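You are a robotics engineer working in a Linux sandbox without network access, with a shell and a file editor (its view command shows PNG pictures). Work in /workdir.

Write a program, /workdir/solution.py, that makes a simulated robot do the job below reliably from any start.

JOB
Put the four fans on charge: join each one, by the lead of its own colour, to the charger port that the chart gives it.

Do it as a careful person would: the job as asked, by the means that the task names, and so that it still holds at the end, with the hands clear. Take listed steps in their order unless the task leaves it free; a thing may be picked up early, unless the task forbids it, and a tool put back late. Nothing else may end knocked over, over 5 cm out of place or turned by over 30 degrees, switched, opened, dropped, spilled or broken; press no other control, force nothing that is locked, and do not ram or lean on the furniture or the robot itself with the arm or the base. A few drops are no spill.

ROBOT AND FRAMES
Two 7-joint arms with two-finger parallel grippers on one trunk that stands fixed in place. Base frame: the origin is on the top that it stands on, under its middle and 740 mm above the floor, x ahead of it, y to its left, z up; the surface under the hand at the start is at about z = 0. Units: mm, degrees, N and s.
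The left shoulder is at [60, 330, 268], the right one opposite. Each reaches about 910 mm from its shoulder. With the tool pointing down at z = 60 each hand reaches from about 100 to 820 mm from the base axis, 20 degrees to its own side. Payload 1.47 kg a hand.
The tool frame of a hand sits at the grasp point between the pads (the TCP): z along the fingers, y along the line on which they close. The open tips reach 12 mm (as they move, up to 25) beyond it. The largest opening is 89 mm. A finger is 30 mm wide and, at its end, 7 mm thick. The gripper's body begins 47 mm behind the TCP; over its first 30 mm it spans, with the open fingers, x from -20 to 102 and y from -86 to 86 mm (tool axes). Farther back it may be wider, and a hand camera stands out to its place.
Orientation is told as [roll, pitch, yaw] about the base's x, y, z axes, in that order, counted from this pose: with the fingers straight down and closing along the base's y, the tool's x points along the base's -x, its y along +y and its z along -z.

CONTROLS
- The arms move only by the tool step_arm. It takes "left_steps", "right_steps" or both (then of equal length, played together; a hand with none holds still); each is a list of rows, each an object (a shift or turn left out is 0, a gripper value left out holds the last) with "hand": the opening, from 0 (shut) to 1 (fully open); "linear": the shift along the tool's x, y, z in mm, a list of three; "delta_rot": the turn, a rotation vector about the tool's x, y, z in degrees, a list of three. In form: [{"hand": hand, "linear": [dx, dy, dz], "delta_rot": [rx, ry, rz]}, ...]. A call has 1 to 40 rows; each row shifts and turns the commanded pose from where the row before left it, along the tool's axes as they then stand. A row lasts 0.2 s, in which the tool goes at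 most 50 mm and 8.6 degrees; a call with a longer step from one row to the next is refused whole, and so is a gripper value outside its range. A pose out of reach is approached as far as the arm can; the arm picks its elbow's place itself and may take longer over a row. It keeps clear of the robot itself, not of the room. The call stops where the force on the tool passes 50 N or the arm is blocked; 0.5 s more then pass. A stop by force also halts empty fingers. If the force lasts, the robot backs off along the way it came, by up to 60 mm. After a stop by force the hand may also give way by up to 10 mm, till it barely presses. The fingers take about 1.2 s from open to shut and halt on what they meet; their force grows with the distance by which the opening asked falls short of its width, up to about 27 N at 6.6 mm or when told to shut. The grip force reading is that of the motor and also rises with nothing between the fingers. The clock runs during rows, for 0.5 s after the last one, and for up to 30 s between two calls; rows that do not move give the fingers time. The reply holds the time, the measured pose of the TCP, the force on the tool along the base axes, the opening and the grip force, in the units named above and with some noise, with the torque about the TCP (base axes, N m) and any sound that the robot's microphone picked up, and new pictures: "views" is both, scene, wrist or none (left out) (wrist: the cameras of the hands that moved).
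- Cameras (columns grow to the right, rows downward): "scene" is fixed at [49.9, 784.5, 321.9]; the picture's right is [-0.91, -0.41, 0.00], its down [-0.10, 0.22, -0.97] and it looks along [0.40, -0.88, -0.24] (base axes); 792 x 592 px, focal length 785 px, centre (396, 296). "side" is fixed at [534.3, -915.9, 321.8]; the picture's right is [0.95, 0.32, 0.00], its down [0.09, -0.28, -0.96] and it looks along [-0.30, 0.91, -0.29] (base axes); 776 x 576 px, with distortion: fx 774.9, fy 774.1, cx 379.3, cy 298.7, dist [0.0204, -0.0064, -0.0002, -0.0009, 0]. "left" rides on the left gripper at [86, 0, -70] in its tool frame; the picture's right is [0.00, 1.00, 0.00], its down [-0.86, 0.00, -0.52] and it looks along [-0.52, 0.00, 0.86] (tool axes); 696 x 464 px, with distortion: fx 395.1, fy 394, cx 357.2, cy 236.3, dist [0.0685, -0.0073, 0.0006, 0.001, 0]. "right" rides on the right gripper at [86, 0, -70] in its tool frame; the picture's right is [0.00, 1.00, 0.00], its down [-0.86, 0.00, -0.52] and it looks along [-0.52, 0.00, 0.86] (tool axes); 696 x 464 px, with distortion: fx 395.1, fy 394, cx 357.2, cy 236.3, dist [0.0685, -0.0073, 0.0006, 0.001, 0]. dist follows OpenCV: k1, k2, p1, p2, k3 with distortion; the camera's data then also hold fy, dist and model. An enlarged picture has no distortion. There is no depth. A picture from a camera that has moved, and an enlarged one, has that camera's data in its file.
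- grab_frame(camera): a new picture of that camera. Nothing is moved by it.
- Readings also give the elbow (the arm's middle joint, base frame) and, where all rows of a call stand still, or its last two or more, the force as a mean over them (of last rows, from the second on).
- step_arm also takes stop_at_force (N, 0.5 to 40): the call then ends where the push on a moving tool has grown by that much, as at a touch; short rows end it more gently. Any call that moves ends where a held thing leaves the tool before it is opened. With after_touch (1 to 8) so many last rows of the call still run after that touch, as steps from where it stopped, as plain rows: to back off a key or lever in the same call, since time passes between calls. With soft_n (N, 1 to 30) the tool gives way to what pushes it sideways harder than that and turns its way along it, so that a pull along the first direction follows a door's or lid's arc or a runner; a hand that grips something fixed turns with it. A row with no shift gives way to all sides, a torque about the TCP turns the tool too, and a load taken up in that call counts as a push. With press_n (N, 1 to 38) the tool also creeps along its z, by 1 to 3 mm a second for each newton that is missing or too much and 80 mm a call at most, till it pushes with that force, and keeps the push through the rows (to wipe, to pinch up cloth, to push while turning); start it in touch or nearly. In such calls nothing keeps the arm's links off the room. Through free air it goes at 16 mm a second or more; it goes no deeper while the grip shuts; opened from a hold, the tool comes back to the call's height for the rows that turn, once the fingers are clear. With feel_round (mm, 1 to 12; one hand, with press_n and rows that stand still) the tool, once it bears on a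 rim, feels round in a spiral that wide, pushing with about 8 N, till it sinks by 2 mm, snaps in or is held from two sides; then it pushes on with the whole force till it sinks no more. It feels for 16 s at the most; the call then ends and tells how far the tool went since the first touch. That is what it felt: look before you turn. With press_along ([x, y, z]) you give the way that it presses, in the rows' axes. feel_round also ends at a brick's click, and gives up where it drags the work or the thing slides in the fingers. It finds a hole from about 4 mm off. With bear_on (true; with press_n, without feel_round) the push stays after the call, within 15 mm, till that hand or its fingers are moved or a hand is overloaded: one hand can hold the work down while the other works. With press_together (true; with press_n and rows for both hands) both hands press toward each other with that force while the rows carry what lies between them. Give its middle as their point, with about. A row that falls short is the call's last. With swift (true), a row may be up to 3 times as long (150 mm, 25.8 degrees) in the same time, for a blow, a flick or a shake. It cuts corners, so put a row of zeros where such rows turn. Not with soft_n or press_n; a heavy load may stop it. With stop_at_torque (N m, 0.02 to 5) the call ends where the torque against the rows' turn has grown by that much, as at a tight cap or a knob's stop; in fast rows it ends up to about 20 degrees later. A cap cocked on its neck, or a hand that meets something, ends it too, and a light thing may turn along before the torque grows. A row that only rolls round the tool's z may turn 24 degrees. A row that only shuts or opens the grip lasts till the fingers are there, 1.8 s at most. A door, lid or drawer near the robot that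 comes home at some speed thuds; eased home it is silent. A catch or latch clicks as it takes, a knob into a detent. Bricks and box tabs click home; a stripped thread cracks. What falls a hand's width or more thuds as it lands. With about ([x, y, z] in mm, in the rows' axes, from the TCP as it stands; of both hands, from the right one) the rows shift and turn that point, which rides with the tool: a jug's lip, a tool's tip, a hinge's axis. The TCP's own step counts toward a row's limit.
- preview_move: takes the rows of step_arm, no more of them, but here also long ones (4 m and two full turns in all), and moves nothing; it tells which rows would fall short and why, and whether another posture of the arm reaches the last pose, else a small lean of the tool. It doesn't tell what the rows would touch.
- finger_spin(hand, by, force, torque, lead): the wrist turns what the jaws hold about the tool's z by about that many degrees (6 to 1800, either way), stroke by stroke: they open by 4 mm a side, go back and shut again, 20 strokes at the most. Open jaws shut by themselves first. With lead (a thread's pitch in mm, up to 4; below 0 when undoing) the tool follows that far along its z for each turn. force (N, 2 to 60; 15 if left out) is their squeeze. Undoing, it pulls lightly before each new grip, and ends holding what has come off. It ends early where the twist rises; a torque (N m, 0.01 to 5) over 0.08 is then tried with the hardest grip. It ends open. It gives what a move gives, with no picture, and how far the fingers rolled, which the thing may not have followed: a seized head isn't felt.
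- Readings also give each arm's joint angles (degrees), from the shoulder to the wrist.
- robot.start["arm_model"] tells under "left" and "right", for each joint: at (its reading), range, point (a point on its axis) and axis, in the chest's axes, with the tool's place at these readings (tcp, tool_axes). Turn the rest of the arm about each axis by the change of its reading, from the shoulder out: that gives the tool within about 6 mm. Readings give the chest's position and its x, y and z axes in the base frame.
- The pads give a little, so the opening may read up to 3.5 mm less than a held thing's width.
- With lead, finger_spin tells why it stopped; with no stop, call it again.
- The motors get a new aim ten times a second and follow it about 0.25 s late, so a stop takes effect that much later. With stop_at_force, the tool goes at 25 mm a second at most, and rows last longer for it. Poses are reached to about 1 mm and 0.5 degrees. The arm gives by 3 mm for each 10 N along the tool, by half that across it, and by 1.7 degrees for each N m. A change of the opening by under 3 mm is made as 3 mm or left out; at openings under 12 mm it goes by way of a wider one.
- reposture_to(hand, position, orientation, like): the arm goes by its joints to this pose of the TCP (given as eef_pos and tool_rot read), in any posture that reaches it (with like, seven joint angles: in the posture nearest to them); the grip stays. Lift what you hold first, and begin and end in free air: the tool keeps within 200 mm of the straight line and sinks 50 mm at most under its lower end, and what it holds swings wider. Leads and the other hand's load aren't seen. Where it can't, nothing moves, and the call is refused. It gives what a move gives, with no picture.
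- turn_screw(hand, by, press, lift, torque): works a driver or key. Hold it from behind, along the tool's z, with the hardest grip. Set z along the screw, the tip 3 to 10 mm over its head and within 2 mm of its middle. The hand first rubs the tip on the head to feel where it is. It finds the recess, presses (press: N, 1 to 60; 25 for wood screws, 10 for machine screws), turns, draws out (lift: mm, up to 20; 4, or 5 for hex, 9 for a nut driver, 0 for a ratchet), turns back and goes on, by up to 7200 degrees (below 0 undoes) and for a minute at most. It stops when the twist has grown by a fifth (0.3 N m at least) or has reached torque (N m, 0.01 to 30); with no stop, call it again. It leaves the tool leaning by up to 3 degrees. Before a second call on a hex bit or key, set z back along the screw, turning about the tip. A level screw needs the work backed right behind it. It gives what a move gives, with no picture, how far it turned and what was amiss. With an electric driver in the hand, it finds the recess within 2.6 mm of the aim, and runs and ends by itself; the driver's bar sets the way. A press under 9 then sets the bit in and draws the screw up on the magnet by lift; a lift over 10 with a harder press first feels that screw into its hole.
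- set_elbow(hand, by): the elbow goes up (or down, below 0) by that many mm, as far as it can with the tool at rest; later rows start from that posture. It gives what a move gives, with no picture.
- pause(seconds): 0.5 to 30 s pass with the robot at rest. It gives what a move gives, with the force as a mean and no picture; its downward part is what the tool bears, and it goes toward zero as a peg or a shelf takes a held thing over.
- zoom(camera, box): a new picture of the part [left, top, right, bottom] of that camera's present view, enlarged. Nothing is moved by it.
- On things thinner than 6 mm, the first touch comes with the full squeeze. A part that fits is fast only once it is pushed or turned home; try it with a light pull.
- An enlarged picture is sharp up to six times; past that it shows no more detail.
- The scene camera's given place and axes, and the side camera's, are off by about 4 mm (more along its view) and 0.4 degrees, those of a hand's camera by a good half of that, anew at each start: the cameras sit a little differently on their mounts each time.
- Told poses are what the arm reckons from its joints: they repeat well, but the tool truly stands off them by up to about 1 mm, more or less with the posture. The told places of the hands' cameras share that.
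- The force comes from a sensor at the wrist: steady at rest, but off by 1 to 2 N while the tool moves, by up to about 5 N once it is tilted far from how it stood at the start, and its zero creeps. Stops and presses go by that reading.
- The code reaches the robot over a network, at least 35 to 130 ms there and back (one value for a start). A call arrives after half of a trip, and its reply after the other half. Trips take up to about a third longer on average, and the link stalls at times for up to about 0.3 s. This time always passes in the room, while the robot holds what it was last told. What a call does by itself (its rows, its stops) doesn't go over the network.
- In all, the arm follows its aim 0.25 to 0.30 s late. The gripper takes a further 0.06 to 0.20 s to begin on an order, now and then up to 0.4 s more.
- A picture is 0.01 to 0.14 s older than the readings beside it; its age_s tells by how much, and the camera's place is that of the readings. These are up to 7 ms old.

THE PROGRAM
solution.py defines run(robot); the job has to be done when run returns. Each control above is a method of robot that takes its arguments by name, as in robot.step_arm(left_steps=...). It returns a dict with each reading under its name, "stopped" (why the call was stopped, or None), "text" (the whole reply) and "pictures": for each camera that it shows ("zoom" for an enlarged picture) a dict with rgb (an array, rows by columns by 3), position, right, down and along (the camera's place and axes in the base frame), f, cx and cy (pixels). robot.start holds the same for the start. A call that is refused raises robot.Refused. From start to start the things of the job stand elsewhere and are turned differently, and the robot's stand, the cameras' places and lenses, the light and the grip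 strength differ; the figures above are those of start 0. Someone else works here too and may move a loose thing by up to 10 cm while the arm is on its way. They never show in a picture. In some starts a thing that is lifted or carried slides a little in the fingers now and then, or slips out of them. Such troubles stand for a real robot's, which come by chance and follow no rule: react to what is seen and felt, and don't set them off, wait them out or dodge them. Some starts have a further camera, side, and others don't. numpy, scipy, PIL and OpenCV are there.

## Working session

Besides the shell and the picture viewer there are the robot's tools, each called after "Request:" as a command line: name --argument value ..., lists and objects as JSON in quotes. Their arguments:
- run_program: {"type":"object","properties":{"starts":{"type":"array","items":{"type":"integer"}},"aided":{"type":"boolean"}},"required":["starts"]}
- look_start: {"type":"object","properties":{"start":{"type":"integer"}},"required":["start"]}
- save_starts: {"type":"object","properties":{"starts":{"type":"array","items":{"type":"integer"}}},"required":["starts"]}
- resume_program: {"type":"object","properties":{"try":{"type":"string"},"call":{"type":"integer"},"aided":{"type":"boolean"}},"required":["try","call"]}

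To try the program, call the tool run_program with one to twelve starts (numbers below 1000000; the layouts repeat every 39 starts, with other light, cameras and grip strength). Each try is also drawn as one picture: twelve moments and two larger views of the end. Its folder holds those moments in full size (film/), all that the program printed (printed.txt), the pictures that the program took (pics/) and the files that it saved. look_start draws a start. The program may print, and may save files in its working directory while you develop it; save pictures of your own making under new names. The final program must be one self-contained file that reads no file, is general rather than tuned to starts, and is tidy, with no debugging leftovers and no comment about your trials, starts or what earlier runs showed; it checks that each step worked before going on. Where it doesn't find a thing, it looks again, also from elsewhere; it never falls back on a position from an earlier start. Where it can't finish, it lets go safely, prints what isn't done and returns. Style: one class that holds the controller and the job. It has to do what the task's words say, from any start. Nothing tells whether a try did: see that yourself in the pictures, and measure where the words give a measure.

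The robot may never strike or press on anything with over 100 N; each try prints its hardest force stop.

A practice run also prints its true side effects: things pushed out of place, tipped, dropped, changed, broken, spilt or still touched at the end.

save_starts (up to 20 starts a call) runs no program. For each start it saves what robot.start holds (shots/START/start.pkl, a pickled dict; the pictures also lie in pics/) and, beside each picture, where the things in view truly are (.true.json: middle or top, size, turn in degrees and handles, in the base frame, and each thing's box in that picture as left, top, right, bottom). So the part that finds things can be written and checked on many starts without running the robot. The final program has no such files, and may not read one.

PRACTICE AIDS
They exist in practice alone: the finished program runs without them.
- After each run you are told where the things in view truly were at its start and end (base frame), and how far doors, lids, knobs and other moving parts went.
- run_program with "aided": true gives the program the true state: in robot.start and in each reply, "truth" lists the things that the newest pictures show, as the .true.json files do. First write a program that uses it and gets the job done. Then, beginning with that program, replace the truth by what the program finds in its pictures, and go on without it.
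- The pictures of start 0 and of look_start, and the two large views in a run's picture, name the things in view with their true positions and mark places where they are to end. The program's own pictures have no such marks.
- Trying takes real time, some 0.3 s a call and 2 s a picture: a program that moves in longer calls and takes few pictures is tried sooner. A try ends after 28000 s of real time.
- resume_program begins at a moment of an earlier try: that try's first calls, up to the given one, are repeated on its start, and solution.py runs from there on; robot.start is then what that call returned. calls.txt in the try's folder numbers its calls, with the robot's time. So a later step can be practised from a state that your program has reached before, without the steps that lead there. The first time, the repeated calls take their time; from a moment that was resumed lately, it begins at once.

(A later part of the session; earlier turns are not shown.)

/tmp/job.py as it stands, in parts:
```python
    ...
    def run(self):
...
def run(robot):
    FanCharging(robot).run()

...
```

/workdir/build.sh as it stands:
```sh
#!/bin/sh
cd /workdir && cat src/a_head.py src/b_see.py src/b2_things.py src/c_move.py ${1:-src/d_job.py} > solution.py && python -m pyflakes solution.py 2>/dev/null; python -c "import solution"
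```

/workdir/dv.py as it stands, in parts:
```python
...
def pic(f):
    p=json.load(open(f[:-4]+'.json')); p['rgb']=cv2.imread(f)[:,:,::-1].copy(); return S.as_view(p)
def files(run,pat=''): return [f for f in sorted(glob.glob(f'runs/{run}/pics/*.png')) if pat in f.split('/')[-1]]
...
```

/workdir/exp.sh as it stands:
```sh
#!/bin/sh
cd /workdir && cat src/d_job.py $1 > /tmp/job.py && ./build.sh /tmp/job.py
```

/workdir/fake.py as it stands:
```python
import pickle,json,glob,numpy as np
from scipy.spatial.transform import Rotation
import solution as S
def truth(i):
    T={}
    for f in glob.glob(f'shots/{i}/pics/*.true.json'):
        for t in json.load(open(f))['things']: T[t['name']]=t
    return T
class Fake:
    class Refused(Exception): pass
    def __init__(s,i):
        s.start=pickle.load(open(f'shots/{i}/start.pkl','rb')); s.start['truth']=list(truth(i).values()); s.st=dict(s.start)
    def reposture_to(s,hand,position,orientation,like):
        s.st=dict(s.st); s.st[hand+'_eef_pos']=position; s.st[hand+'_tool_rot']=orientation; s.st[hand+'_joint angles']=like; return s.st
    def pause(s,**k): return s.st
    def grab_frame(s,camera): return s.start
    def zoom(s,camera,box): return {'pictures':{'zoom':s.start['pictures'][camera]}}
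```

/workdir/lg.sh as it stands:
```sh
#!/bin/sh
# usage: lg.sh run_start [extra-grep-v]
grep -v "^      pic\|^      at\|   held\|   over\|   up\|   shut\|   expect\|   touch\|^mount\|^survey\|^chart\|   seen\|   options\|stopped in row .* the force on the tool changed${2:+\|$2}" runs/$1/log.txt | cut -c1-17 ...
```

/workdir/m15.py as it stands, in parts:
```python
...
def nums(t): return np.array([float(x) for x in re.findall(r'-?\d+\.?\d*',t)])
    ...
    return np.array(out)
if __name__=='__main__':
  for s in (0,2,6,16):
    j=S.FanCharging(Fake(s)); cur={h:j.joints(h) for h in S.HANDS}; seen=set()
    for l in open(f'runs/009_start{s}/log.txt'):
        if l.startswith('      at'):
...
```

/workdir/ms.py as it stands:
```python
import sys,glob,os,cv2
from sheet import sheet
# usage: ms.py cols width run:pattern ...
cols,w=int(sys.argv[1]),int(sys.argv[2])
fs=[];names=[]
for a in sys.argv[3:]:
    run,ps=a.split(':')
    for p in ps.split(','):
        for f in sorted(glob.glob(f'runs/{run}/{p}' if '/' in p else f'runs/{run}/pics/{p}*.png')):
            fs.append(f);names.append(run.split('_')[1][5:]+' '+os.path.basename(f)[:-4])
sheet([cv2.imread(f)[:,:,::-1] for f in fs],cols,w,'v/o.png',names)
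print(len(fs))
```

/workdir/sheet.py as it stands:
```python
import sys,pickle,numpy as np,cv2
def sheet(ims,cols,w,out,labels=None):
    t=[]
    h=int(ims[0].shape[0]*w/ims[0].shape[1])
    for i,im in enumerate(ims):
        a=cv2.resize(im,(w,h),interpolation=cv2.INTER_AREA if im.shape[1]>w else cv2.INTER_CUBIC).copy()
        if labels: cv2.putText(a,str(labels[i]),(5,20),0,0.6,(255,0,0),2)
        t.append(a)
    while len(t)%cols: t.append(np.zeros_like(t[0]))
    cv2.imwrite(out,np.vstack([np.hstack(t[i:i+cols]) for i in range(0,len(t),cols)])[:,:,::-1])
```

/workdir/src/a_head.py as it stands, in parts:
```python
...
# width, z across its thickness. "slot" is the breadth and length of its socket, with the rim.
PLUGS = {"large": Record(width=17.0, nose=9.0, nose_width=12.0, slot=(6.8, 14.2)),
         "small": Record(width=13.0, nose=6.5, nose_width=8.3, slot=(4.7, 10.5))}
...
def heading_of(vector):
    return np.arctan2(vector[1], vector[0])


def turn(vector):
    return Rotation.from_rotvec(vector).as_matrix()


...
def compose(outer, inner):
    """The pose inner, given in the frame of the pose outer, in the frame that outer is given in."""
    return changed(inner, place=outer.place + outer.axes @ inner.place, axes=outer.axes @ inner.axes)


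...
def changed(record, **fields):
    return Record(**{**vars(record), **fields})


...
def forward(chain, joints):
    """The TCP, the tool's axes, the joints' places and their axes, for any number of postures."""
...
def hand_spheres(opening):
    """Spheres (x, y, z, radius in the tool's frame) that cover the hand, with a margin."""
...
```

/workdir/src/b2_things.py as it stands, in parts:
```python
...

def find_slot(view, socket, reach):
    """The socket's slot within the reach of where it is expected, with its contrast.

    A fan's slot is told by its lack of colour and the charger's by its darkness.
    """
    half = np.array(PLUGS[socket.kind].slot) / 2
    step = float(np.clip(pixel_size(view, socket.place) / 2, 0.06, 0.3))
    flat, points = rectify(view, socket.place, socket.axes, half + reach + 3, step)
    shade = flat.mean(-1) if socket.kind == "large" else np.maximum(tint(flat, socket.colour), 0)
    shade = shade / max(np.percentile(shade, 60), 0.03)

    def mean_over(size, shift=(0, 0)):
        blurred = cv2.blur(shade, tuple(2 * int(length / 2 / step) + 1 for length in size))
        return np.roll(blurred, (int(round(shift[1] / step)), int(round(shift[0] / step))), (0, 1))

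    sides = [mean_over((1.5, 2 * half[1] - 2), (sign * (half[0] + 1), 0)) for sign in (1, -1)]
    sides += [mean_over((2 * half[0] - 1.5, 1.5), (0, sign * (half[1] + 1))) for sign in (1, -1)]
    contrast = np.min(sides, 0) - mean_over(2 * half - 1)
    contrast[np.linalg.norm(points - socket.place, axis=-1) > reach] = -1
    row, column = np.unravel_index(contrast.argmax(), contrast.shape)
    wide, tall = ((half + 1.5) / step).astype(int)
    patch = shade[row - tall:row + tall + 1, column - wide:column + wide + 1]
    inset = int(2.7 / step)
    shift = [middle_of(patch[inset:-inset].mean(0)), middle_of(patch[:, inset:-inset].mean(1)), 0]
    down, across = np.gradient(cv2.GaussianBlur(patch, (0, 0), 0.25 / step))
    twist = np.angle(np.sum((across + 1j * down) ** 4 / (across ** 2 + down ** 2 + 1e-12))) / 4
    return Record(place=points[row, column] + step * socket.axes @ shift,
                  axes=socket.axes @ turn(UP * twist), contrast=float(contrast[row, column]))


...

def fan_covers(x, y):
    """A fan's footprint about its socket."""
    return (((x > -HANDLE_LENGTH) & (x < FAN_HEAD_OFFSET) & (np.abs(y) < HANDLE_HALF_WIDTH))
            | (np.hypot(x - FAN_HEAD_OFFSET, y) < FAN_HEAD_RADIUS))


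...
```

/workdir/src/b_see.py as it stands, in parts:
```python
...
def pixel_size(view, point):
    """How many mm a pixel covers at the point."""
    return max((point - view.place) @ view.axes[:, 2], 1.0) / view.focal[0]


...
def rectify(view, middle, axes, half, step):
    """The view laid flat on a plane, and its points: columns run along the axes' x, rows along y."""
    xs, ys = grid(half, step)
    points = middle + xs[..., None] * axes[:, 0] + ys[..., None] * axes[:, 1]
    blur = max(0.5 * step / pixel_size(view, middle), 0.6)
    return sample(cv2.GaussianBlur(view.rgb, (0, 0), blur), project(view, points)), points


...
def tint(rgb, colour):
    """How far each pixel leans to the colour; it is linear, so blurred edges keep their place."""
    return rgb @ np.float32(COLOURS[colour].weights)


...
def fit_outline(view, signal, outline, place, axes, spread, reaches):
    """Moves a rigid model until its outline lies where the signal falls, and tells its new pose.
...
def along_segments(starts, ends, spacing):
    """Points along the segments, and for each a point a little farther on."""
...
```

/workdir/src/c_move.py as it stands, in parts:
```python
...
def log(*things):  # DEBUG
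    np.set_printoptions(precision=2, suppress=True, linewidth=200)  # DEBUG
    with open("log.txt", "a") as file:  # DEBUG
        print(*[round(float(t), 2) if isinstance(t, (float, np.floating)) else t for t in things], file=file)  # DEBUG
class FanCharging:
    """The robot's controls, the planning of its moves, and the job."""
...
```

Request:
run_program --starts '[1,3,4,7,9,12]'

```text
start 1: the program ran to its end; ended at 36 s after 16 calls; force stops 0; side effects: none; picture: runs/013_start1/film.png
truly, at the start (base frame, mm): pink charging lead middle [457.0, 465.0, 2.0]; large pink plug middle [326.0, 483.0, 5.0], turned -87.0 degrees; small pink plug middle [329.0, 435.0, 5.0], turned -87.0 degrees; teal charging lead middle [298.0, 284.0, 2.0]; large teal plug middle [173.0, 249.0, 5.0], turned -71.0 degrees; small teal plug middle [190.0, 205.0, 5.0], turned -71.0 degrees; yellow charging lead middle [301.0, -274.0, 2.0]; large yellow plug middle [184.0, -212.0, 5.0], turned -108.0 degrees; small yellow plug middle [171.0, -258.0, 5.0], turned -108.0 degrees; blue charging lead middle [302.0, -363.0, 2.0]; large blue plug middle [170.0, -346.0, 5.0], turned -87.0 degrees; small blue plug middle [174.0, -394.0, 5.0], turned -87.0 degrees; pink hand fan middle [442.0, 209.0, 31.0], turned -90.0 degrees; teal hand fan middle [442.0, 103.0, 31.0], turned -90.0 degrees; blue hand fan middle [442.0, -109.0, 31.0], turned -90.0 degrees; yellow hand fan middle [442.0, -3.0, 31.0], turned -90.0 degrees
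truly, at the end (base frame, mm): pink charging lead middle [457.0, 465.0, 2.0]; large pink plug middle [326.0, 483.0, 5.0], turned -87.0 degrees; small pink plug middle [329.0, 435.0, 5.0], turned -87.0 degrees; teal charging lead middle [298.0, 284.0, 2.0]; large teal plug middle [173.0, 249.0, 5.0], turned -71.0 degrees; small teal plug middle [190.0, 205.0, 5.0], turned -71.0 degrees; yellow charging lead middle [301.0, -274.0, 2.0]; large yellow plug middle [184.0, -212.0, 5.0], turned -108.0 degrees; small yellow plug middle [171.0, -258.0, 5.0], turned -108.0 degrees; blue charging lead middle [302.0, -363.0, 2.0]; large blue plug middle [170.0, -346.0, 5.0], turned -87.0 degrees; small blue plug middle [174.0, -394.0, 5.0], turned -87.0 degrees

start 3: the program ran to its end; ended at 87 s after 43 calls; force stops 0; side effects: none; picture: runs/013_start3/film.png
truly, at the start (base frame, mm): pink charging lead middle [349.0, 504.0, 2.0]; large pink plug middle [217.0, 487.0, 5.0], turned -72.0 degrees; small pink plug middle [233.0, 441.0, 5.0], turned -72.0 degrees; teal charging lead middle [343.0, 351.0, 2.0]; large teal plug middle [211.0, 335.0, 5.0], turned -73.0 degrees; small teal plug middle [227.0, 290.0, 5.0], turned -73.0 degrees; yellow charging lead middle [499.0, -245.0, 2.0]; large yellow plug middle [366.0, -239.0, 5.0], turned -82.0 degrees; small yellow plug middle [374.0, -287.0, 5.0], turned -82.0 degrees; blue charging lead middle [260.0, -259.0, 2.0]; large blue plug middle [146.0, -191.0, 5.0], turned -111.0 degrees; small blue plug middle [131.0, -236.0, 5.0], turned -111.0 degrees; blue hand fan middle [442.0, -109.0, 31.0], turned -90.0 degrees; yellow hand fan middle [442.0, -3.0, 31.0], turned -90.0 degrees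; pink hand fan middle [442.0, 209.0, 31.0], turned -90.0 degrees; teal hand fan middle [442.0, 103.0, 31.0], turned -90.0 degrees
truly, at the end (base frame, mm): pink charging lead middle [349.0, 504.0, 2.0]; large pink plug middle [217.0, 487.0, 5.0], turned -72.0 degrees; small pink plug middle [233.0, 441.0, 5.0], turned -72.0 degrees; teal charging lead middle [343.0, 351.0, 2.0]; large teal plug middle [211.0, 335.0, 5.0], turned -73.0 degrees; small teal plug middle [227.0, 290.0, 5.0], turned -73.0 degrees; yellow charging lead middle [499.0, -245.0, 2.0]; large yellow plug middle [366.0, -239.0, 5.0], turned -82.0 degrees; small yellow plug middle [374.0, -287.0, 5.0], turned -82.0 degrees; blue charging lead middle [260.0, -259.0, 2.0]; large blue plug middle [146.0, -191.0, 5.0], turned -111.0 degrees; small blue plug middle [131.0, -236.0, 5.0], turned -111.0 degrees; teal hand fan middle [442.0, 103.0, 31.0], turned -90.0 degrees; pink hand fan middle [442.0, 209.0, 31.0], turned -90.0 degrees; yellow hand fan middle [442.0, -3.0, 31.0], turned -90.0 degrees; blue hand fan middle [442.0, -109.0, 31.0], turned -90.0 degrees

start 4: the program ran to its end; ended at 94 s after 57 calls; force stops 0; side effects: none; picture: runs/013_start4/film.png
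truly, at the start (base frame, mm): pink charging lead middle [392.0, 456.0, 2.0]; large pink plug middle [259.0, 452.0, 5.0], turned -78.0 degrees; small pink plug middle [271.0, 405.0, 5.0], turned -78.0 degrees; teal charging lead middle [432.0, 341.0, 2.0]; large teal plug middle [300.0, 353.0, 5.0], turned -85.0 degrees; small teal plug middle [306.0, 305.0, 5.0], turned -85.0 degrees; yellow charging lead middle [368.0, -194.0, 2.0]; large yellow plug middle [249.0, -133.0, 5.0], turned -74.0 degrees; small yellow plug middle [263.0, -179.0, 5.0], turned -74.0 degrees; blue charging lead middle [345.0, -342.0, 2.0]; large blue plug middle [213.0, -351.0, 5.0], turned -75.0 degrees; small blue plug middle [226.0, -397.0, 5.0], turned -75.0 degrees; blue hand fan middle [442.0, -109.0, 31.0], turned -90.0 degrees; yellow hand fan middle [442.0, -3.0, 31.0], turned -90.0 degrees; pink hand fan middle [442.0, 209.0, 31.0], turned -90.0 degrees; teal hand fan middle [442.0, 103.0, 31.0], turned -90.0 degrees
truly, at the end (base frame, mm): pink charging lead middle [392.0, 456.0, 2.0]; large pink plug middle [259.0, 452.0, 5.0], turned -78.0 degrees; small pink plug middle [271.0, 405.0, 5.0], turned -78.0 degrees; teal charging lead middle [432.0, 341.0, 2.0]; large teal plug middle [300.0, 353.0, 5.0], turned -85.0 degrees; small teal plug middle [306.0, 305.0, 5.0], turned -85.0 degrees; yellow charging lead middle [368.0, -194.0, 2.0]; large yellow plug middle [249.0, -133.0, 5.0], turned -74.0 degrees; small yellow plug middle [263.0, -179.0, 5.0], turned -74.0 degrees; blue charging lead middle [345.0, -342.0, 2.0]; large blue plug middle [213.0, -351.0, 5.0], turned -75.0 degrees; small blue plug middle [226.0, -397.0, 5.0], turned -75.0 degrees

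start 7: the program ran to its end; ended at 87 s after 42 calls; force stops 0; side effects: none; picture: runs/013_start7/film.png
truly, at the start (base frame, mm): pink charging lead middle [486.0, 437.0, 2.0]; large pink plug middle [362.0, 485.0, 5.0], turned -101.0 degrees; small pink plug middle [354.0, 438.0, 5.0], turned -101.0 degrees; teal charging lead middle [299.0, 331.0, 2.0]; large teal plug middle [183.0, 381.0, 5.0], turned -113.0 degrees; small teal plug middle [165.0, 336.0, 5.0], turned -113.0 degrees; yellow charging lead middle [301.0, -222.0, 2.0]; large yellow plug middle [168.0, -225.0, 5.0], turned -78.0 degrees; small yellow plug middle [179.0, -272.0, 5.0], turned -78.0 degrees; blue charging lead middle [410.0, -292.0, 2.0]; large blue plug middle [278.0, -278.0, 5.0], turned -86.0 degrees; small blue plug middle [283.0, -325.0, 5.0], turned -86.0 degrees; blue hand fan middle [442.0, -109.0, 31.0], turned -90.0 degrees; yellow hand fan middle [442.0, -3.0, 31.0], turned -90.0 degrees; pink hand fan middle [442.0, 209.0, 31.0], turned -90.0 degrees; teal hand fan middle [442.0, 103.0, 31.0], turned -90.0 degrees
truly, at the end (base frame, mm): pink charging lead middle [486.0, 437.0, 2.0]; large pink plug middle [362.0, 485.0, 5.0], turned -101.0 degrees; small pink plug middle [354.0, 438.0, 5.0], turned -101.0 degrees; teal charging lead middle [299.0, 331.0, 2.0]; large teal plug middle [183.0, 381.0, 5.0], turned -113.0 degrees; small teal plug middle [165.0, 336.0, 5.0], turned -113.0 degrees; yellow charging lead middle [301.0, -222.0, 2.0]; large yellow plug middle [168.0, -225.0, 5.0], turned -78.0 degrees; small yellow plug middle [179.0, -272.0, 5.0], turned -78.0 degrees; blue charging lead middle [410.0, -292.0, 2.0];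 large blue plug middle [278.0, -278.0, 5.0], turned -86.0 degrees; small blue plug middle [283.0, -325.0, 5.0], turned -86.0 degrees; teal hand fan middle [442.0, 103.0, 31.0], turned -90.0 degrees; pink hand fan middle [442.0, 209.0, 31.0], turned -90.0 degrees; yellow hand fan middle [442.0, -3.0, 31.0], turned -90.0 degrees; blue hand fan middle [442.0, -109.0, 31.0], turned -90.0 degrees

start 9: the program ran to its end; ended at 37 s after 23 calls; force stops 0; side effects: none; picture: runs/013_start9/film.png
truly, at the start (base frame, mm): pink charging lead middle [272.0, 501.0, 2.0]; large pink plug middle [147.0, 456.0, 5.0], turned -59.0 degrees; small pink plug middle [172.0, 415.0, 5.0], turned -59.0 degrees; teal charging lead middle [387.0, 385.0, 2.0]; large teal plug middle [270.0, 436.0, 5.0], turned -113.0 degrees; small teal plug middle [253.0, 391.0, 5.0], turned -113.0 degrees; yellow charging lead middle [357.0, -168.0, 2.0]; large yellow plug middle [238.0, -111.0, 5.0], turned -105.0 degrees; small yellow plug middle [226.0, -157.0, 5.0], turned -105.0 degrees; blue charging lead middle [400.0, -315.0, 2.0]; large blue plug middle [268.0, -309.0, 5.0], turned -82.0 degrees; small blue plug middle [275.0, -356.0, 5.0], turned -82.0 degrees; blue hand fan middle [442.0, -59.0, 31.0], turned -90.0 degrees; yellow hand fan middle [442.0, 47.0, 31.0], turned -90.0 degrees; port chart middle [666.0, 68.0, 133.0], turned -91.0 degrees; teal hand fan middle [442.0, 153.0, 31.0], turned -90.0 degrees
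truly, at the end (base frame, mm): pink charging lead middle [272.0, 501.0, 2.0]; large pink plug middle [147.0, 456.0, 5.0], turned -60.0 degrees; small pink plug middle [175.0, 410.0, 5.0], turned -57.0 degrees; teal charging lead middle [387.0, 385.0, 2.0]; large teal plug middle [270.0, 436.0, 5.0], turned -113.0 degrees; small teal plug middle [253.0, 391.0, 5.0], turned -113.0 degrees; yellow charging lead middle [357.0, -168.0, 2.0]; large yellow plug middle [238.0, -111.0, 5.0], turned -105.0 degrees; small yellow plug middle [226.0, -157.0, 5.0], turned -105.0 degrees; blue charging lead middle [400.0, -315.0, 2.0]; large blue plug middle [268.0, -309.0, 5.0], turned -82.0 degrees; small blue plug middle [275.0, -356.0, 5.0], turned -82.0 degrees

start 12: the program ran to its end; ended at 76 s after 41 calls; force stops 0; side effects: none; picture: runs/013_start12/film.png
truly, at the start (base frame, mm): pink charging lead middle [371.0, 560.0, 2.0]; large pink plug middle [238.0, 551.0, 5.0], turned -76.0 degrees; small pink plug middle [252.0, 504.0, 5.0], turned -76.0 degrees; teal charging lead middle [359.0, 358.0, 2.0]; large teal plug middle [253.0, 414.0, 5.0], turned -127.0 degrees; small teal plug middle [225.0, 375.0, 5.0], turned -127.0 degrees; yellow charging lead middle [268.0, -116.0, 2.0]; large yellow plug middle [169.0, -26.0, 5.0], turned -111.0 degrees; small yellow plug middle [152.0, -72.0, 5.0], turned -111.0 degrees; blue charging lead middle [446.0, -201.0, 2.0]; large blue plug middle [327.0, -259.0, 5.0], turned -54.0 degrees; small blue plug middle [357.0, -297.0, 5.0], turned -54.0 degrees; blue hand fan middle [442.0, -59.0, 31.0], turned -90.0 degrees; yellow hand fan middle [442.0, 47.0, 31.0], turned -90.0 degrees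; pink hand fan middle [442.0, 259.0, 31.0], turned -90.0 degrees; port chart middle [665.0, 97.0, 133.0], turned -89.0 degrees
truly, at the end (base frame, mm): pink charging lead middle [371.0, 560.0, 2.0]; large pink plug middle [238.0, 551.0, 5.0], turned -76.0 degrees; small pink plug middle [252.0, 504.0, 5.0], turned -76.0 degrees; teal charging lead middle [359.0, 358.0, 2.0]; large teal plug middle [253.0, 414.0, 5.0], turned -127.0 degrees; small teal plug middle [225.0, 375.0, 5.0], turned -127.0 degrees; yellow charging lead middle [268.0, -116.0, 2.0]; large yellow plug middle [169.0, -26.0, 5.0], turned -111.0 degrees; small yellow plug middle [152.0, -72.0, 5.0], turned -111.0 degrees; blue charging lead middle [446.0, -201.0, 2.0]; large blue plug middle [327.0, -259.0, 5.0], turned -54.0 degrees; small blue plug middle [357.0, -297.0, 5.0], turned -54.0 degrees; teal hand fan middle [442.0, 153.0, 31.0], turned -90.0 degrees; yellow hand fan middle [442.0, 47.0, 31.0], turned -90.0 degrees; pink hand fan middle [442.0, 259.0, 31.0], turned -90.0 degrees; blue hand fan middle [442.0, -59.0, 31.0], turned -90.0 degrees
```

```bash
cd /workdir && cat runs/013_*/log.txt | grep "^RES" | grep -v none | cut -d'|' -f1,2 | sort -k2,3 -k6,6n -k7,7n -k5,5n -k4,4n | cut -c5- | paste - - ; cat runs/013_*/log.txt | grep -c "RES none";  cat runs/013_*/log.txt | grep "^RES.*True"; cat runs/013_*/log.txt | grep -c refused
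```

```text
(0, 0) 90 90 35 32 | [ 1.  1. -1.] 93.6 	(0, 0) 45 -90 35 100 | [ 0.  1. -0.] 69.4 
(0, 0) 45 -50 35 100 | [-0.  0.  1.] 71.1 	(0, 0) 45 -90 90 100 | [0. 0. 0.] 76.6 
(0, 0) 45 -50 90 100 | [-0.  0.  1.] 71.3 	(0, 0) 45 0 90 100 | [0. 0. 0.] 68.4 
(0, 0) 45 50 90 100 | [0. 0. 0.] 71.1 	(0, 0) 45 90 90 100 | [-1.  1. -0.] 77.4 
(60, 330) -90 -90 35 32 | [0. 0. 0.] 136.8 	(60, 330) -45 -90 35 32 | [ 0. -0.  0.] 129.2 
(60, 330) 45 -90 35 32 | [ 0.  0. -0.] 142.1 	(60, 330) 90 -90 35 32 | [-1. -1. -1.] 131.9 
(60, 330) 90 -50 35 32 | [-0.  0. -0.] 96.6 	(60, 330) 45 0 35 32 | [-0. -1.  2.] 163.6 
(60, 330) -90 50 35 32 | [-1. -0.  0.] 99.7 	(60, 330) 45 50 35 32 | [-1. -1. -1.] 110.2 
(60, 330) 90 50 35 32 | [0. 0. 0.] 99.6 	(60, 330) -90 90 35 32 | [1. 0. 0.] 130.9 
(60, 330) 45 90 35 32 | [ 0. -0. -1.] 127.6 	(60, 330) -45 -90 35 100 | [-0.  1.  0.] 120.4 
(60, 330) 45 -90 35 100 | [0. 0. 0.] 131.4 	(60, 330) -45 -50 35 100 | [-0.  1.  0.] 122.6 
(60, 330) 45 -50 35 100 | [ 1. -0. -0.] 109.6 	(60, 330) -45 0 35 100 | [ 0. -0. -0.] 101.6 
(60, 330) 45 0 35 100 | [ 0. -0. -0.] 102.1 	(60, 330) -45 50 35 100 | [ 0. -1.  1.] 110.0 
(60, 330) 45 50 35 100 | [-0. -0.  0.] 109.0 	(60, 330) -45 90 35 100 | [ 0.  1. -0.] 127.9 
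(60, 330) 45 90 35 100 | [-0.  1. -0.] 124.7 	
71
RES (60, 330) 45 0 35 32 | [-0. -1.  2.] 163.6 | [175.6 445.7  34.6] [ 23.9  41.8 -64.2 141.4  28.4  84.6 150. ] True
10
```

```bash
cd /workdir && cat > m16.py <<'E'
from dv import *
from m15 import nums
j=S.FanCharging(Fake(1))
D=[]
for f in glob.glob('runs/013_*/log.txt'):
    for l in open(f):
        if l.startswith('RES (') and 'True' not in l:
            a,b,c=l.split('|'); a=nums(a); c=nums(c); D.append((a,c[:3],c[3:10]))
D.append((np.array([60,330,-27,62,35,101]),np.array([161,279,101.6]),np.array([87.,68.9,-94.9,155.8,46.6,119.5,143.2])))
pickle.dump(D,open('keep.pkl','wb'))
for a,p,q in sorted(D,key=lambda d:tuple(d[0][[0,5,3,2]])):
    if a[0]==0 and a[5]>50: continue
    t,ax,pts,_=S.forward(j.chain['left'],np.radians(q))
    sp=S.hand_spheres(29); mid=p+sp[:,:3]@ax.T
    d=np.hypot(*(mid[:,:2]-a[:2]).T)-sp[:,3]; k=d.argmin()
    print(a[2:].astype(int),'r',np.hypot(*(p[:2]-a[:2])).round(),'j4',q[3],'j6',q[5],'j7',q[6],'axis dist',d[k].round(),sp[k],'z',mid[k,2].round(), 'col in tool',((np.array([*a[:2],p[2]])-p)@ax).round())
E
python m16.py
```

```text
[90 90 35 32] r 94.0 j4 148.3 j6 57.8 j7 121.6 axis dist 48.0 [  0.    42.25 -40.    14.  ] z 56.0 col in tool [ 1. 94.  1.]
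[-90 -90  35  32] r 137.0 j4 162.5 j6 97.2 j7 91.1 axis dist 86.0 [  0.   -42.25 -40.    14.  ] z 55.0 col in tool [  -0. -137.    1.]
[-45 -90  35  32] r 129.0 j4 168.4 j6 61.0 j7 169.9 axis dist 79.0 [  0.   -42.25 -40.    14.  ] z 55.0 col in tool [  -0. -129.   -0.]
[ 45 -90  35  32] r 142.0 j4 159.4 j6 126.5 j7 -151.4 axis dist 91.0 [  0.   -42.25 -40.    14.  ] z 54.0 col in tool [  -0. -142.    0.]
[ 90 -90  35  32] r 132.0 j4 160.6 j6 122.7 j7 -150.9 axis dist 82.0 [  0.   -42.25 -40.    14.  ] z 54.0 col in tool [  -0. -132.    0.]
[ 90 -50  35  32] r 97.0 j4 159.5 j6 79.6 j7 125.5 axis dist 64.0 [ 11.5 -18.   21.5   3.5] z 29.0 col in tool [ 35. -75.  50.]
[-90  50  35  32] r 100.0 j4 158.2 j6 83.8 j7 -121.5 axis dist 67.0 [11.5 18.  21.5  3.5] z 30.0 col in tool [37. 76. 53.]
[45 50 35 32] r 110.0 j4 154.9 j6 94.3 j7 151.0 axis dist 78.0 [11.5 18.  21.5  3.5] z 28.0 col in tool [40. 85. 58.]
[90 50 35 32] r 100.0 j4 161.8 j6 65.5 j7 -152.1 axis dist 67.0 [11.5 18.  21.5  3.5] z 29.0 col in tool [37. 77. 52.]
[-90  90  35  32] r 131.0 j4 164.2 j6 87.5 j7 -97.9 axis dist 81.0 [  0.    42.25 -40.    14.  ] z 55.0 col in tool [  0. 131.   0.]
[45 90 35 32] r 128.0 j4 160.7 j6 128.6 j7 147.2 axis dist 77.0 [  0.    42.25 -40.    14.  ] z 55.0 col in tool [  1. 128.  -0.]
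[-45 -90  35 100] r 120.0 j4 171.1 j6 74.4 j7 145.3 axis dist 71.0 [  0.   -42.25 -40.    14.  ] z 123.0 col in tool [  -0. -120.    0.]
[ 45 -90  35 100] r 131.0 j4 161.4 j6 127.9 j7 -152.6 axis dist 81.0 [  0.   -42.25 -40.    14.  ] z 123.0 col in tool [   0. -131.    0.]
[-45 -50  35 100] r 123.0 j4 152.6 j6 111.1 j7 -148.5 axis dist 90.0 [ 11.5 -18.   21.5   3.5] z 97.0 col in tool [ 45. -94.  65.]
[ 45 -50  35 100] r 110.0 j4 156.0 j6 105.9 j7 -152.2 axis dist 77.0 [ 11.5 -18.   21.5   3.5] z 97.0 col in tool [ 41. -84.  57.]
[-45   0  35 100] r 102.0 j4 153.5 j6 97.6 j7 -139.7 axis dist 76.0 [11.5 18.  21.5  3.5] z 98.0 col in tool [58.  1. 83.]
[ 45   0  35 100] r 102.0 j4 151.8 j6 106.3 j7 -128.3 axis dist 76.0 [ 11.5 -18.   21.5   3.5] z 97.0 col in tool [59. -1. 84.]
[-45  50  35 100] r 110.0 j4 160.0 j6 81.4 j7 -144.4 axis dist 77.0 [11.5 18.  21.5  3.5] z 97.0 col in tool [42. 83. 59.]
[ 45  50  35 100] r 109.0 j4 154.4 j6 114.0 j7 143.6 axis dist 77.0 [11.5 18.  21.5  3.5] z 97.0 col in tool [40. 84. 57.]
[-45  90  35 100] r 128.0 j4 166.8 j6 92.8 j7 -94.2 axis dist 78.0 [  0.    42.25 -40.    14.  ] z 123.0 col in tool [  0. 128.   0.]
[ 45  90  35 100] r 125.0 j4 167.0 j6 94.9 j7 -93.4 axis dist 75.0 [  0.    42.25 -40.    14.  ] z 123.0 col in tool [  0. 125.  -0.]
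[-27  62  35 101] r 113.0 j4 155.8 j6 119.5 j7 143.2 axis dist 83.0 [ 0.  21.5 11.   7. ] z 95.0 col in tool [ 32. 100.  43.]
```

```bash
cd /workdir
cat > m17.py <<'E'
from dv import *
for r,ns in (('009_start2',(378,520,610)),('009_start6',(128,292,81,254)),('009_start16',(174,196,217,114,73)),('009_start0',(38,78,117,155,193,245))):
    for n in ns:
        im=pic(f'runs/{r}/pics/{n:03d}_zoom.png').rgb; H,W=im.shape[:2]
        hsv=cv2.cvtColor(im,cv2.COLOR_RGB2HSV)
        c=im[H//2-20:H//2+20,W//2-12:W//2+12].reshape(-1,3); b=im[10:40,W//2-30:W//2+30].reshape(-1,3)
        f=lambda p:(np.median(p,0)*255).astype(int).tolist()+cv2.cvtColor(np.median(p,0)[None,None].astype(np.float32),cv2.COLOR_RGB2HSV)[0,0].round(2).tolist()
        print(r,n,np.round(f(c),2),np.round(f(b),2))
E
python m17.py
```

```text
009_start2 378 [239.   211.   240.   297.93   0.12   0.94] [ 64.   120.   109.   168.21   0.47   0.47]
009_start2 520 [255.   223.   254.   301.88   0.13   1.  ] [ 60.   123.   112.   169.52   0.51   0.48]
009_start2 610 [109.   213.   222.   184.78   0.51   0.87] [ 70.   127.   116.   168.42   0.45   0.5 ]
009_start6 128 [255.   242.   255.   300.     0.05   1.  ] [ 95.   149.   130.   158.89   0.36   0.58]
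009_start6 292 [254.   215.   234.   330.77   0.15   1.  ] [ 91.   138.   120.   157.02   0.34   0.54]
009_start6 81 [130.   226.   225.   179.37   0.42   0.89] [ 89.   134.   118.   158.67   0.34   0.53]
009_start6 254 [ 73.    98.   135.   215.81   0.46   0.53] [ 45.    76.    62.   152.9    0.41   0.3 ]
009_start16 174 [241.   231.   247.   277.5    0.06   0.97] [ 96.   146.   133.   164.4    0.34   0.57]
009_start16 196 [174.   211.   228.   198.89   0.24   0.89] [ 85.   133.   118.   161.25   0.36   0.52]
009_start16 217 [184.   222.   240.   199.29   0.23   0.94] [ 82.   136.   122.   164.44   0.4    0.53]
009_start16 114 [123.   238.   244.   182.98   0.5    0.96] [ 76.   128.   114.   163.85   0.41   0.5 ]
009_start16 73 [247.   225.   116.    49.92   0.53   0.97] [ 80.   121.   107.   159.51   0.34   0.47]
009_start0 38 [255.   255.   166.    60.     0.35   1.  ] [ 98.   144.   137.   170.87   0.32   0.56]
009_start0 78 [104.   198.   198.   180.     0.47   0.78] [ 69.   108.    98.   164.62   0.36   0.42]
009_start0 117 [234.   176.   196.   339.31   0.25   0.92] [ 48.    94.    81.   163.04   0.49   0.37]
009_start0 155 [144.   195.   255.   212.43   0.44   1.  ] [ 79.   126.   118.   169.79   0.37   0.49]
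009_start0 193 [103.   151.   218.   214.96   0.53   0.85] [ 62.   109.    96.   163.4    0.43   0.43]
009_start0 245 [213.   148.   169.   341.08   0.3    0.84] [ 57.   109.    96.   165.     0.48   0.43]
```

```bash
cd /workdir && cat > m18.py <<'E'
# collect zoom pictures of run 009 with their calibrated cameras, tagged by the log
from dv import *
from m15 import nums
import re
def zooms(run):
    L=open(f'runs/{run}/log.txt').read().split('\n'); M={}; out=[]
    fs=[f for f in files(run) if not f.split('/')[-1].startswith('000')]
    k=0; key=None
    for i,l in enumerate(L):
        if l.startswith('mount'):
            n=nums(l); M[l.split()[1]]=(S.Record(place=n[:3],axes=S.turn(np.radians(n[3:6]))),n[6:9].astype(np.float32))
        if l.startswith('=='): key=tuple(re.findall(r"'(\w+)'",l))
        if l.startswith('      pic'):
            h=l.split()[2]; f=fs[k]; k+=1
            if h not in M: continue
            v=pic(f); t=S.compose(v,M[h][0]); v=S.changed(v,rgb=v.rgb*M[h][1],place=t.place,axes=t.axes)
            out.append(S.Record(name=run[4:]+'/'+f.split('/')[-1][:-4],hand=h,view=v,key=key,next=L[i+1],after=L[i+1:i+4],before=L[i-1]))
    return out
if __name__=='__main__':
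    for s in (0,2,6,16):
        Z=zooms(f'009_start{s}'); print(len(Z),[z.name[-8:-5] for z in Z if z.next.startswith('   slot')])
E
python m18.py
python - <<'E'
import re
p='/workdir/src/b2_things.py'; s=open(p).read()
a=s.index('def find_slot'); b=s.index('def fan_covers')
s=s[:a]+'''def slot_shade(rgb, socket):
    """What a slot lacks: colour on a fan, light on the charger."""
    return rgb.mean(-1) if socket.kind == "large" else np.maximum(tint(rgb, socket.colour), 0)


def find_slot(view, socket, reach):
    """The socket's slot within the reach of where it is expected, with its contrast."""
    half = np.array(PLUGS[socket.kind].slot) / 2
    step = float(np.clip(pixel_size(view, socket.place) / 2, 0.15, 0.3))
    flat, points = rectify(view, socket.place, socket.axes, half + reach + 3, step)
    shade = slot_shade(flat, socket)
    shade = shade / max(np.percentile(shade, 60), 0.03)

    def mean_over(size, shift=(0, 0)):
        blurred = cv2.blur(shade, tuple(2 * int(length / 2 / step) + 1 for length in size))
        return np.roll(blurred, (int(round(shift[1] / step)), int(round(shift[0] / step))), (0, 1))

    sides = [mean_over((1.5, 2 * half[1] - 2), (sign * (half[0] + 1.3), 0)) for sign in (1, -1)]
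    sides += [mean_over((2 * half[0] - 1, 1.5), (0, sign * (half[1] + 1.3))) for sign in (1, -1)]
    contrast = np.sort(sides, 0)[:3].mean(0) - mean_over(2 * half)
    contrast[np.linalg.norm(points - socket.place, axis=-1) > reach] = -1
    at = np.unravel_index(contrast.argmax(), contrast.shape)
    return changed(socket, place=points[at], contrast=float(contrast[at]))


def fit_slot(view, slot):
    """The slot's exact pose from its outline, of which a lead may hide a part."""
    corners = np.array([(1, 1, 0), (1, -1, 0), (-1, -1, 0), (-1, 1, 0)]) * np.append(PLUGS[slot.kind].slot, 0) / 2
    outline = along_segments(corners, np.roll(corners, -1, 0), 0.4)
    fit = fit_outline(view, -slot_shade(view.rgb, slot), lambda eye: outline, slot.place, slot.axes,
                      [1.5, 1.5, 1e-3, 1e-4, 1e-4, 0.01], [1.8, 1.0, 0.6])
    return changed(slot, **vars(fit))


'''+s[b:]
open(p,'w').write(s)
E
sed -i 's/nose_width=12.0, slot=(6.8, 14.2)/nose_width=12.0, slot=(5.5, 12.9)/' src/a_head.py; ./build.sh
cat > m19.py <<'E'
from m18 import *
ims=[];names=[]
for s in (0,2,6,16):
    prev=None
    for z in zooms(f'009_start{s}'):
        if not z.next.startswith('   slot'): continue
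        n=nums(z.next); c,kind=z.key
        so=S.Record(kind=kind,colour=c,place=n[:3]+[1.5,-1.5,0],axes=np.eye(3))
        if n[4]<0.2 and prev is not None: so.place=prev+[1.5,-1.5,0]
        a=S.find_slot(z.view,so,6); f=S.fit_slot(z.view,a); prev=n[:3]
        print(z.name,kind,n,'|',a.place[:2]-n[:2],round(a.contrast,2),'|',f.place[:2]-n[:2],np.degrees(S.heading_of(f.axes[:,0])).round(1),f.support.round(2))
E
python m19.py
```

```text
79 ['053', '056', '092', '094', '131', '133', '169', '171', '207', '209', '290', '292', '348', '350']
76 ['052', '054', '415', '417', '455', '457', '490', '492', '624', '626']
83 ['047', '050', '095', '097', '326', '328']
48 ['087', '089']
start0/053_zoom large [ 270.81 -138.97   30.     -0.25    0.84] | [0. 0.] 0.8 | [ 0.01 -0.16] 0.0 0.86
start0/056_zoom large [ 270.24 -139.14   30.     -0.09    0.63] | [0. 0.] 0.6 | [ 0.02 -0.23] 0.1 0.86
start0/092_zoom large [273.39  38.72  30.    -0.34   0.85] | [0. 0.] 0.82 | [-0.02 -0.04] -0.1 0.94
start0/094_zoom large [273.58  38.93  30.    -0.29   0.69] | [0. 0.] 0.66 | [-0.02 -0.06] -0.1 0.93
start0/131_zoom large [273.11   3.23  30.     2.09   0.61] | [ 0.   -0.15] 0.64 | [-0.01 -0.58] -0.2 0.67
start0/133_zoom large [273.4    2.79  30.    -0.4    0.74] | [0.   0.15] 0.74 | [-0.02 -0.06] -0.1 0.93
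start0/169_zoom large [270.9  -66.85  30.    -0.82   0.81] | [0. 0.] 0.8 | [ 0.01 -0.16] 0.0 0.86
start0/171_zoom large [270.19 -67.07  30.    -0.15   0.7 ] | [0. 0.] 0.7 | [ 0.02 -0.2 ] 0.1 0.86
start0/207_zoom small [ 430.89 -208.5    42.2    -0.11    0.94] | [0. 0.] 0.93 | [-0.08 -0.01] -0.0 1.0
start0/209_zoom small [ 430.05 -208.73   42.2    -0.08    0.83] | [0. 0.] 0.88 | [ 0.22 -0.  ] -0.0 0.86
start0/290_zoom small [ 430.95 -102.03   42.2    -0.05    0.95] | [0. 0.] 1.0 | [0.17 0.18] 0.0 0.5
start0/292_zoom small [431.36 -94.44  42.2  -44.09   0.1 ] | [-0.86 -8.04] 0.39 | [-0.71 -8.11] -0.3 0.5
start0/348_zoom small [ 433.32 -102.86   42.2    -0.06    0.9 ] | [0. 0.] 1.0 | [-0.19 -0.19] -0.0 0.5
start0/350_zoom small [ 433.51 -103.74   42.2     5.43    0.82] | [0.15 0.45] 0.82 | [0.27 0.54] -0.2 0.59
start2/052_zoom large [271.17 -40.73  30.    -0.16   0.75] | [0. 0.] 0.72 | [-0.   -0.15] 0.1 0.92
start2/054_zoom large [271.81 -40.31  30.     0.02   0.66] | [0. 0.] 0.63 | [ 0.01 -0.17] 0.1 0.86
start2/415_zoom large [271.6   32.98  30.    -0.1    0.84] | [0. 0.] 0.81 | [-0.01 -0.11] 0.1 0.92
start2/417_zoom large [271.09  34.58  30.    -5.11   0.16] | [-0.24 -2.35] 0.41 | [-0.15 -1.67] 0.2 0.61
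start2/455_zoom small [ 431.64 -107.9    42.2    -0.04    0.88] | [0. 0.] 0.89 | [0.04 0.06] 0.0 1.0
start2/457_zoom small [ 431.22 -108.05   42.2     0.18    0.81] | [0. 0.] 0.86 | [-0.16  0.11] 0.0 0.84
start2/490_zoom small [ 429.77 -109.54   42.2     0.15    0.93] | [0. 0.] 0.95 | [-0.12 -0.12] 0.1 0.7
start2/492_zoom small [ 429.82 -109.51   42.2     0.35    0.82] | [0. 0.] 0.89 | [0.27 0.12] 0.0 0.62
start2/624_zoom small [432.49 103.14  42.2   -0.01   0.9 ] | [0. 0.] 0.94 | [-0.22 -0.14] -0.0 0.5
start2/626_zoom small [432.56 103.08  42.2   -0.08   0.88] | [0. 0.] 0.92 | [-0.15 -0.14] -0.0 0.85
start6/047_zoom large [271.76 -38.38  30.    -0.23   0.83] | [0. 0.] 0.8 | [ 0.03 -0.13] 0.0 0.92
start6/050_zoom large [271.24 -38.43  30.    -4.27   0.33] | [0. 0.] 0.44 | [ 0.03 -0.18] -0.2 0.5
start6/095_zoom large [272.42 138.2   30.    -0.33   0.86] | [0. 0.] 0.82 | [-0.01 -0.11] -0.1 0.92
start6/097_zoom large [272.65 138.38  30.    -0.37   0.74] | [0. 0.] 0.72 | [-0.02 -0.12] -0.1 0.92
start6/326_zoom small [431.65  -1.41  42.2   -0.02   0.93] | [ 0. -0.] 0.98 | [0.17 0.16] 0.0 0.5
start6/328_zoom small [431.05  -1.45  42.2    0.05   0.89] | [ 0. -0.] 0.96 | [ 0.07 -0.2 ] -0.0 0.85
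start16/087_zoom large [ 121.98 -138.46   30.      0.13    0.84] | [0. 0.] 0.81 | [ 0.01 -0.11] 0.2 0.93
start16/089_zoom large [ 121.55 -138.76   30.      0.31    0.8 ] | [0. 0.] 0.8 | [ 0.01 -0.14] 0.3 0.92
```

```bash
cd /workdir && cat > m19.py <<'E'
from m18 import *
data=[]
for s in (0,2,6,16):
    prev=None
    for z in zooms(f'009_start{s}'):
        if not z.next.startswith('   slot'): continue
        n=nums(z.next); c,kind=z.key
        so=S.Record(kind=kind,colour=c,place=n[:3]+[1.5,-1.5,0],axes=np.eye(3))
        if n[4]<0.2 and prev is not None: so.place=prev+[1.5,-1.5,0]
        prev=n[:3]; data.append((z,S.find_slot(z.view,so,6),n))
for kind,sizes in (('large',[(5.2,12.6),(5.5,12.6),(5.5,13.2),(5.8,13.2)]),('small',[(4.1,9.9),(4.4,10.2),(5.0,10.8)])):
    for size in sizes:
        S.PLUGS[kind].slot=size
        F=[(S.fit_slot(z.view,a),n) for z,a,n in data if a.kind==kind]
        print(kind,size,np.array([f.support for f,n in F]),np.median([np.abs(f.place[:2]-n[:2]) for f,n in F],0))
E
python m19.py
```

```text
large (5.2, 12.6) [0.5  0.85 0.85 0.85 0.68 0.85 0.5  0.85 0.5  0.85 0.77 0.62 0.52 0.49 0.5  0.85 0.76 0.85] [0.1  0.33]
large (5.5, 12.6) [0.85 0.85 0.85 0.85 0.68 0.85 0.85 0.85 0.85 0.85 0.85 0.62 0.85 0.49 0.85 0.85 0.85 0.85] [0.02 0.33]
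large (5.5, 13.2) [1.   1.   1.   1.   0.66 1.   1.   1.   1.   1.   1.   0.59 1.   0.66 1.   1.   1.   1.  ] [0.01 0.02]
large (5.8, 13.2) [1.   1.   1.   1.   0.65 1.   1.   1.   1.   1.   1.   0.6  1.   0.65 1.   1.   1.   1.  ] [0.02 0.02]
small (4.1, 9.9) [0.5  0.5  0.5  0.5  0.5  0.57 0.5  0.5  0.5  0.5  0.5  0.5  0.5  0.5 ] [0.51 0.5 ]
small (4.4, 10.2) [0.5  0.58 0.5  0.5  0.5  0.54 0.5  0.56 0.5  0.54 0.5  0.5  0.5  0.5 ] [0.38 0.32]
small (5.0, 10.8) [1.   1.   1.   0.59 1.   0.77 1.   1.   1.   1.   1.   1.   1.   1.  ] [0.02 0.  ]
```

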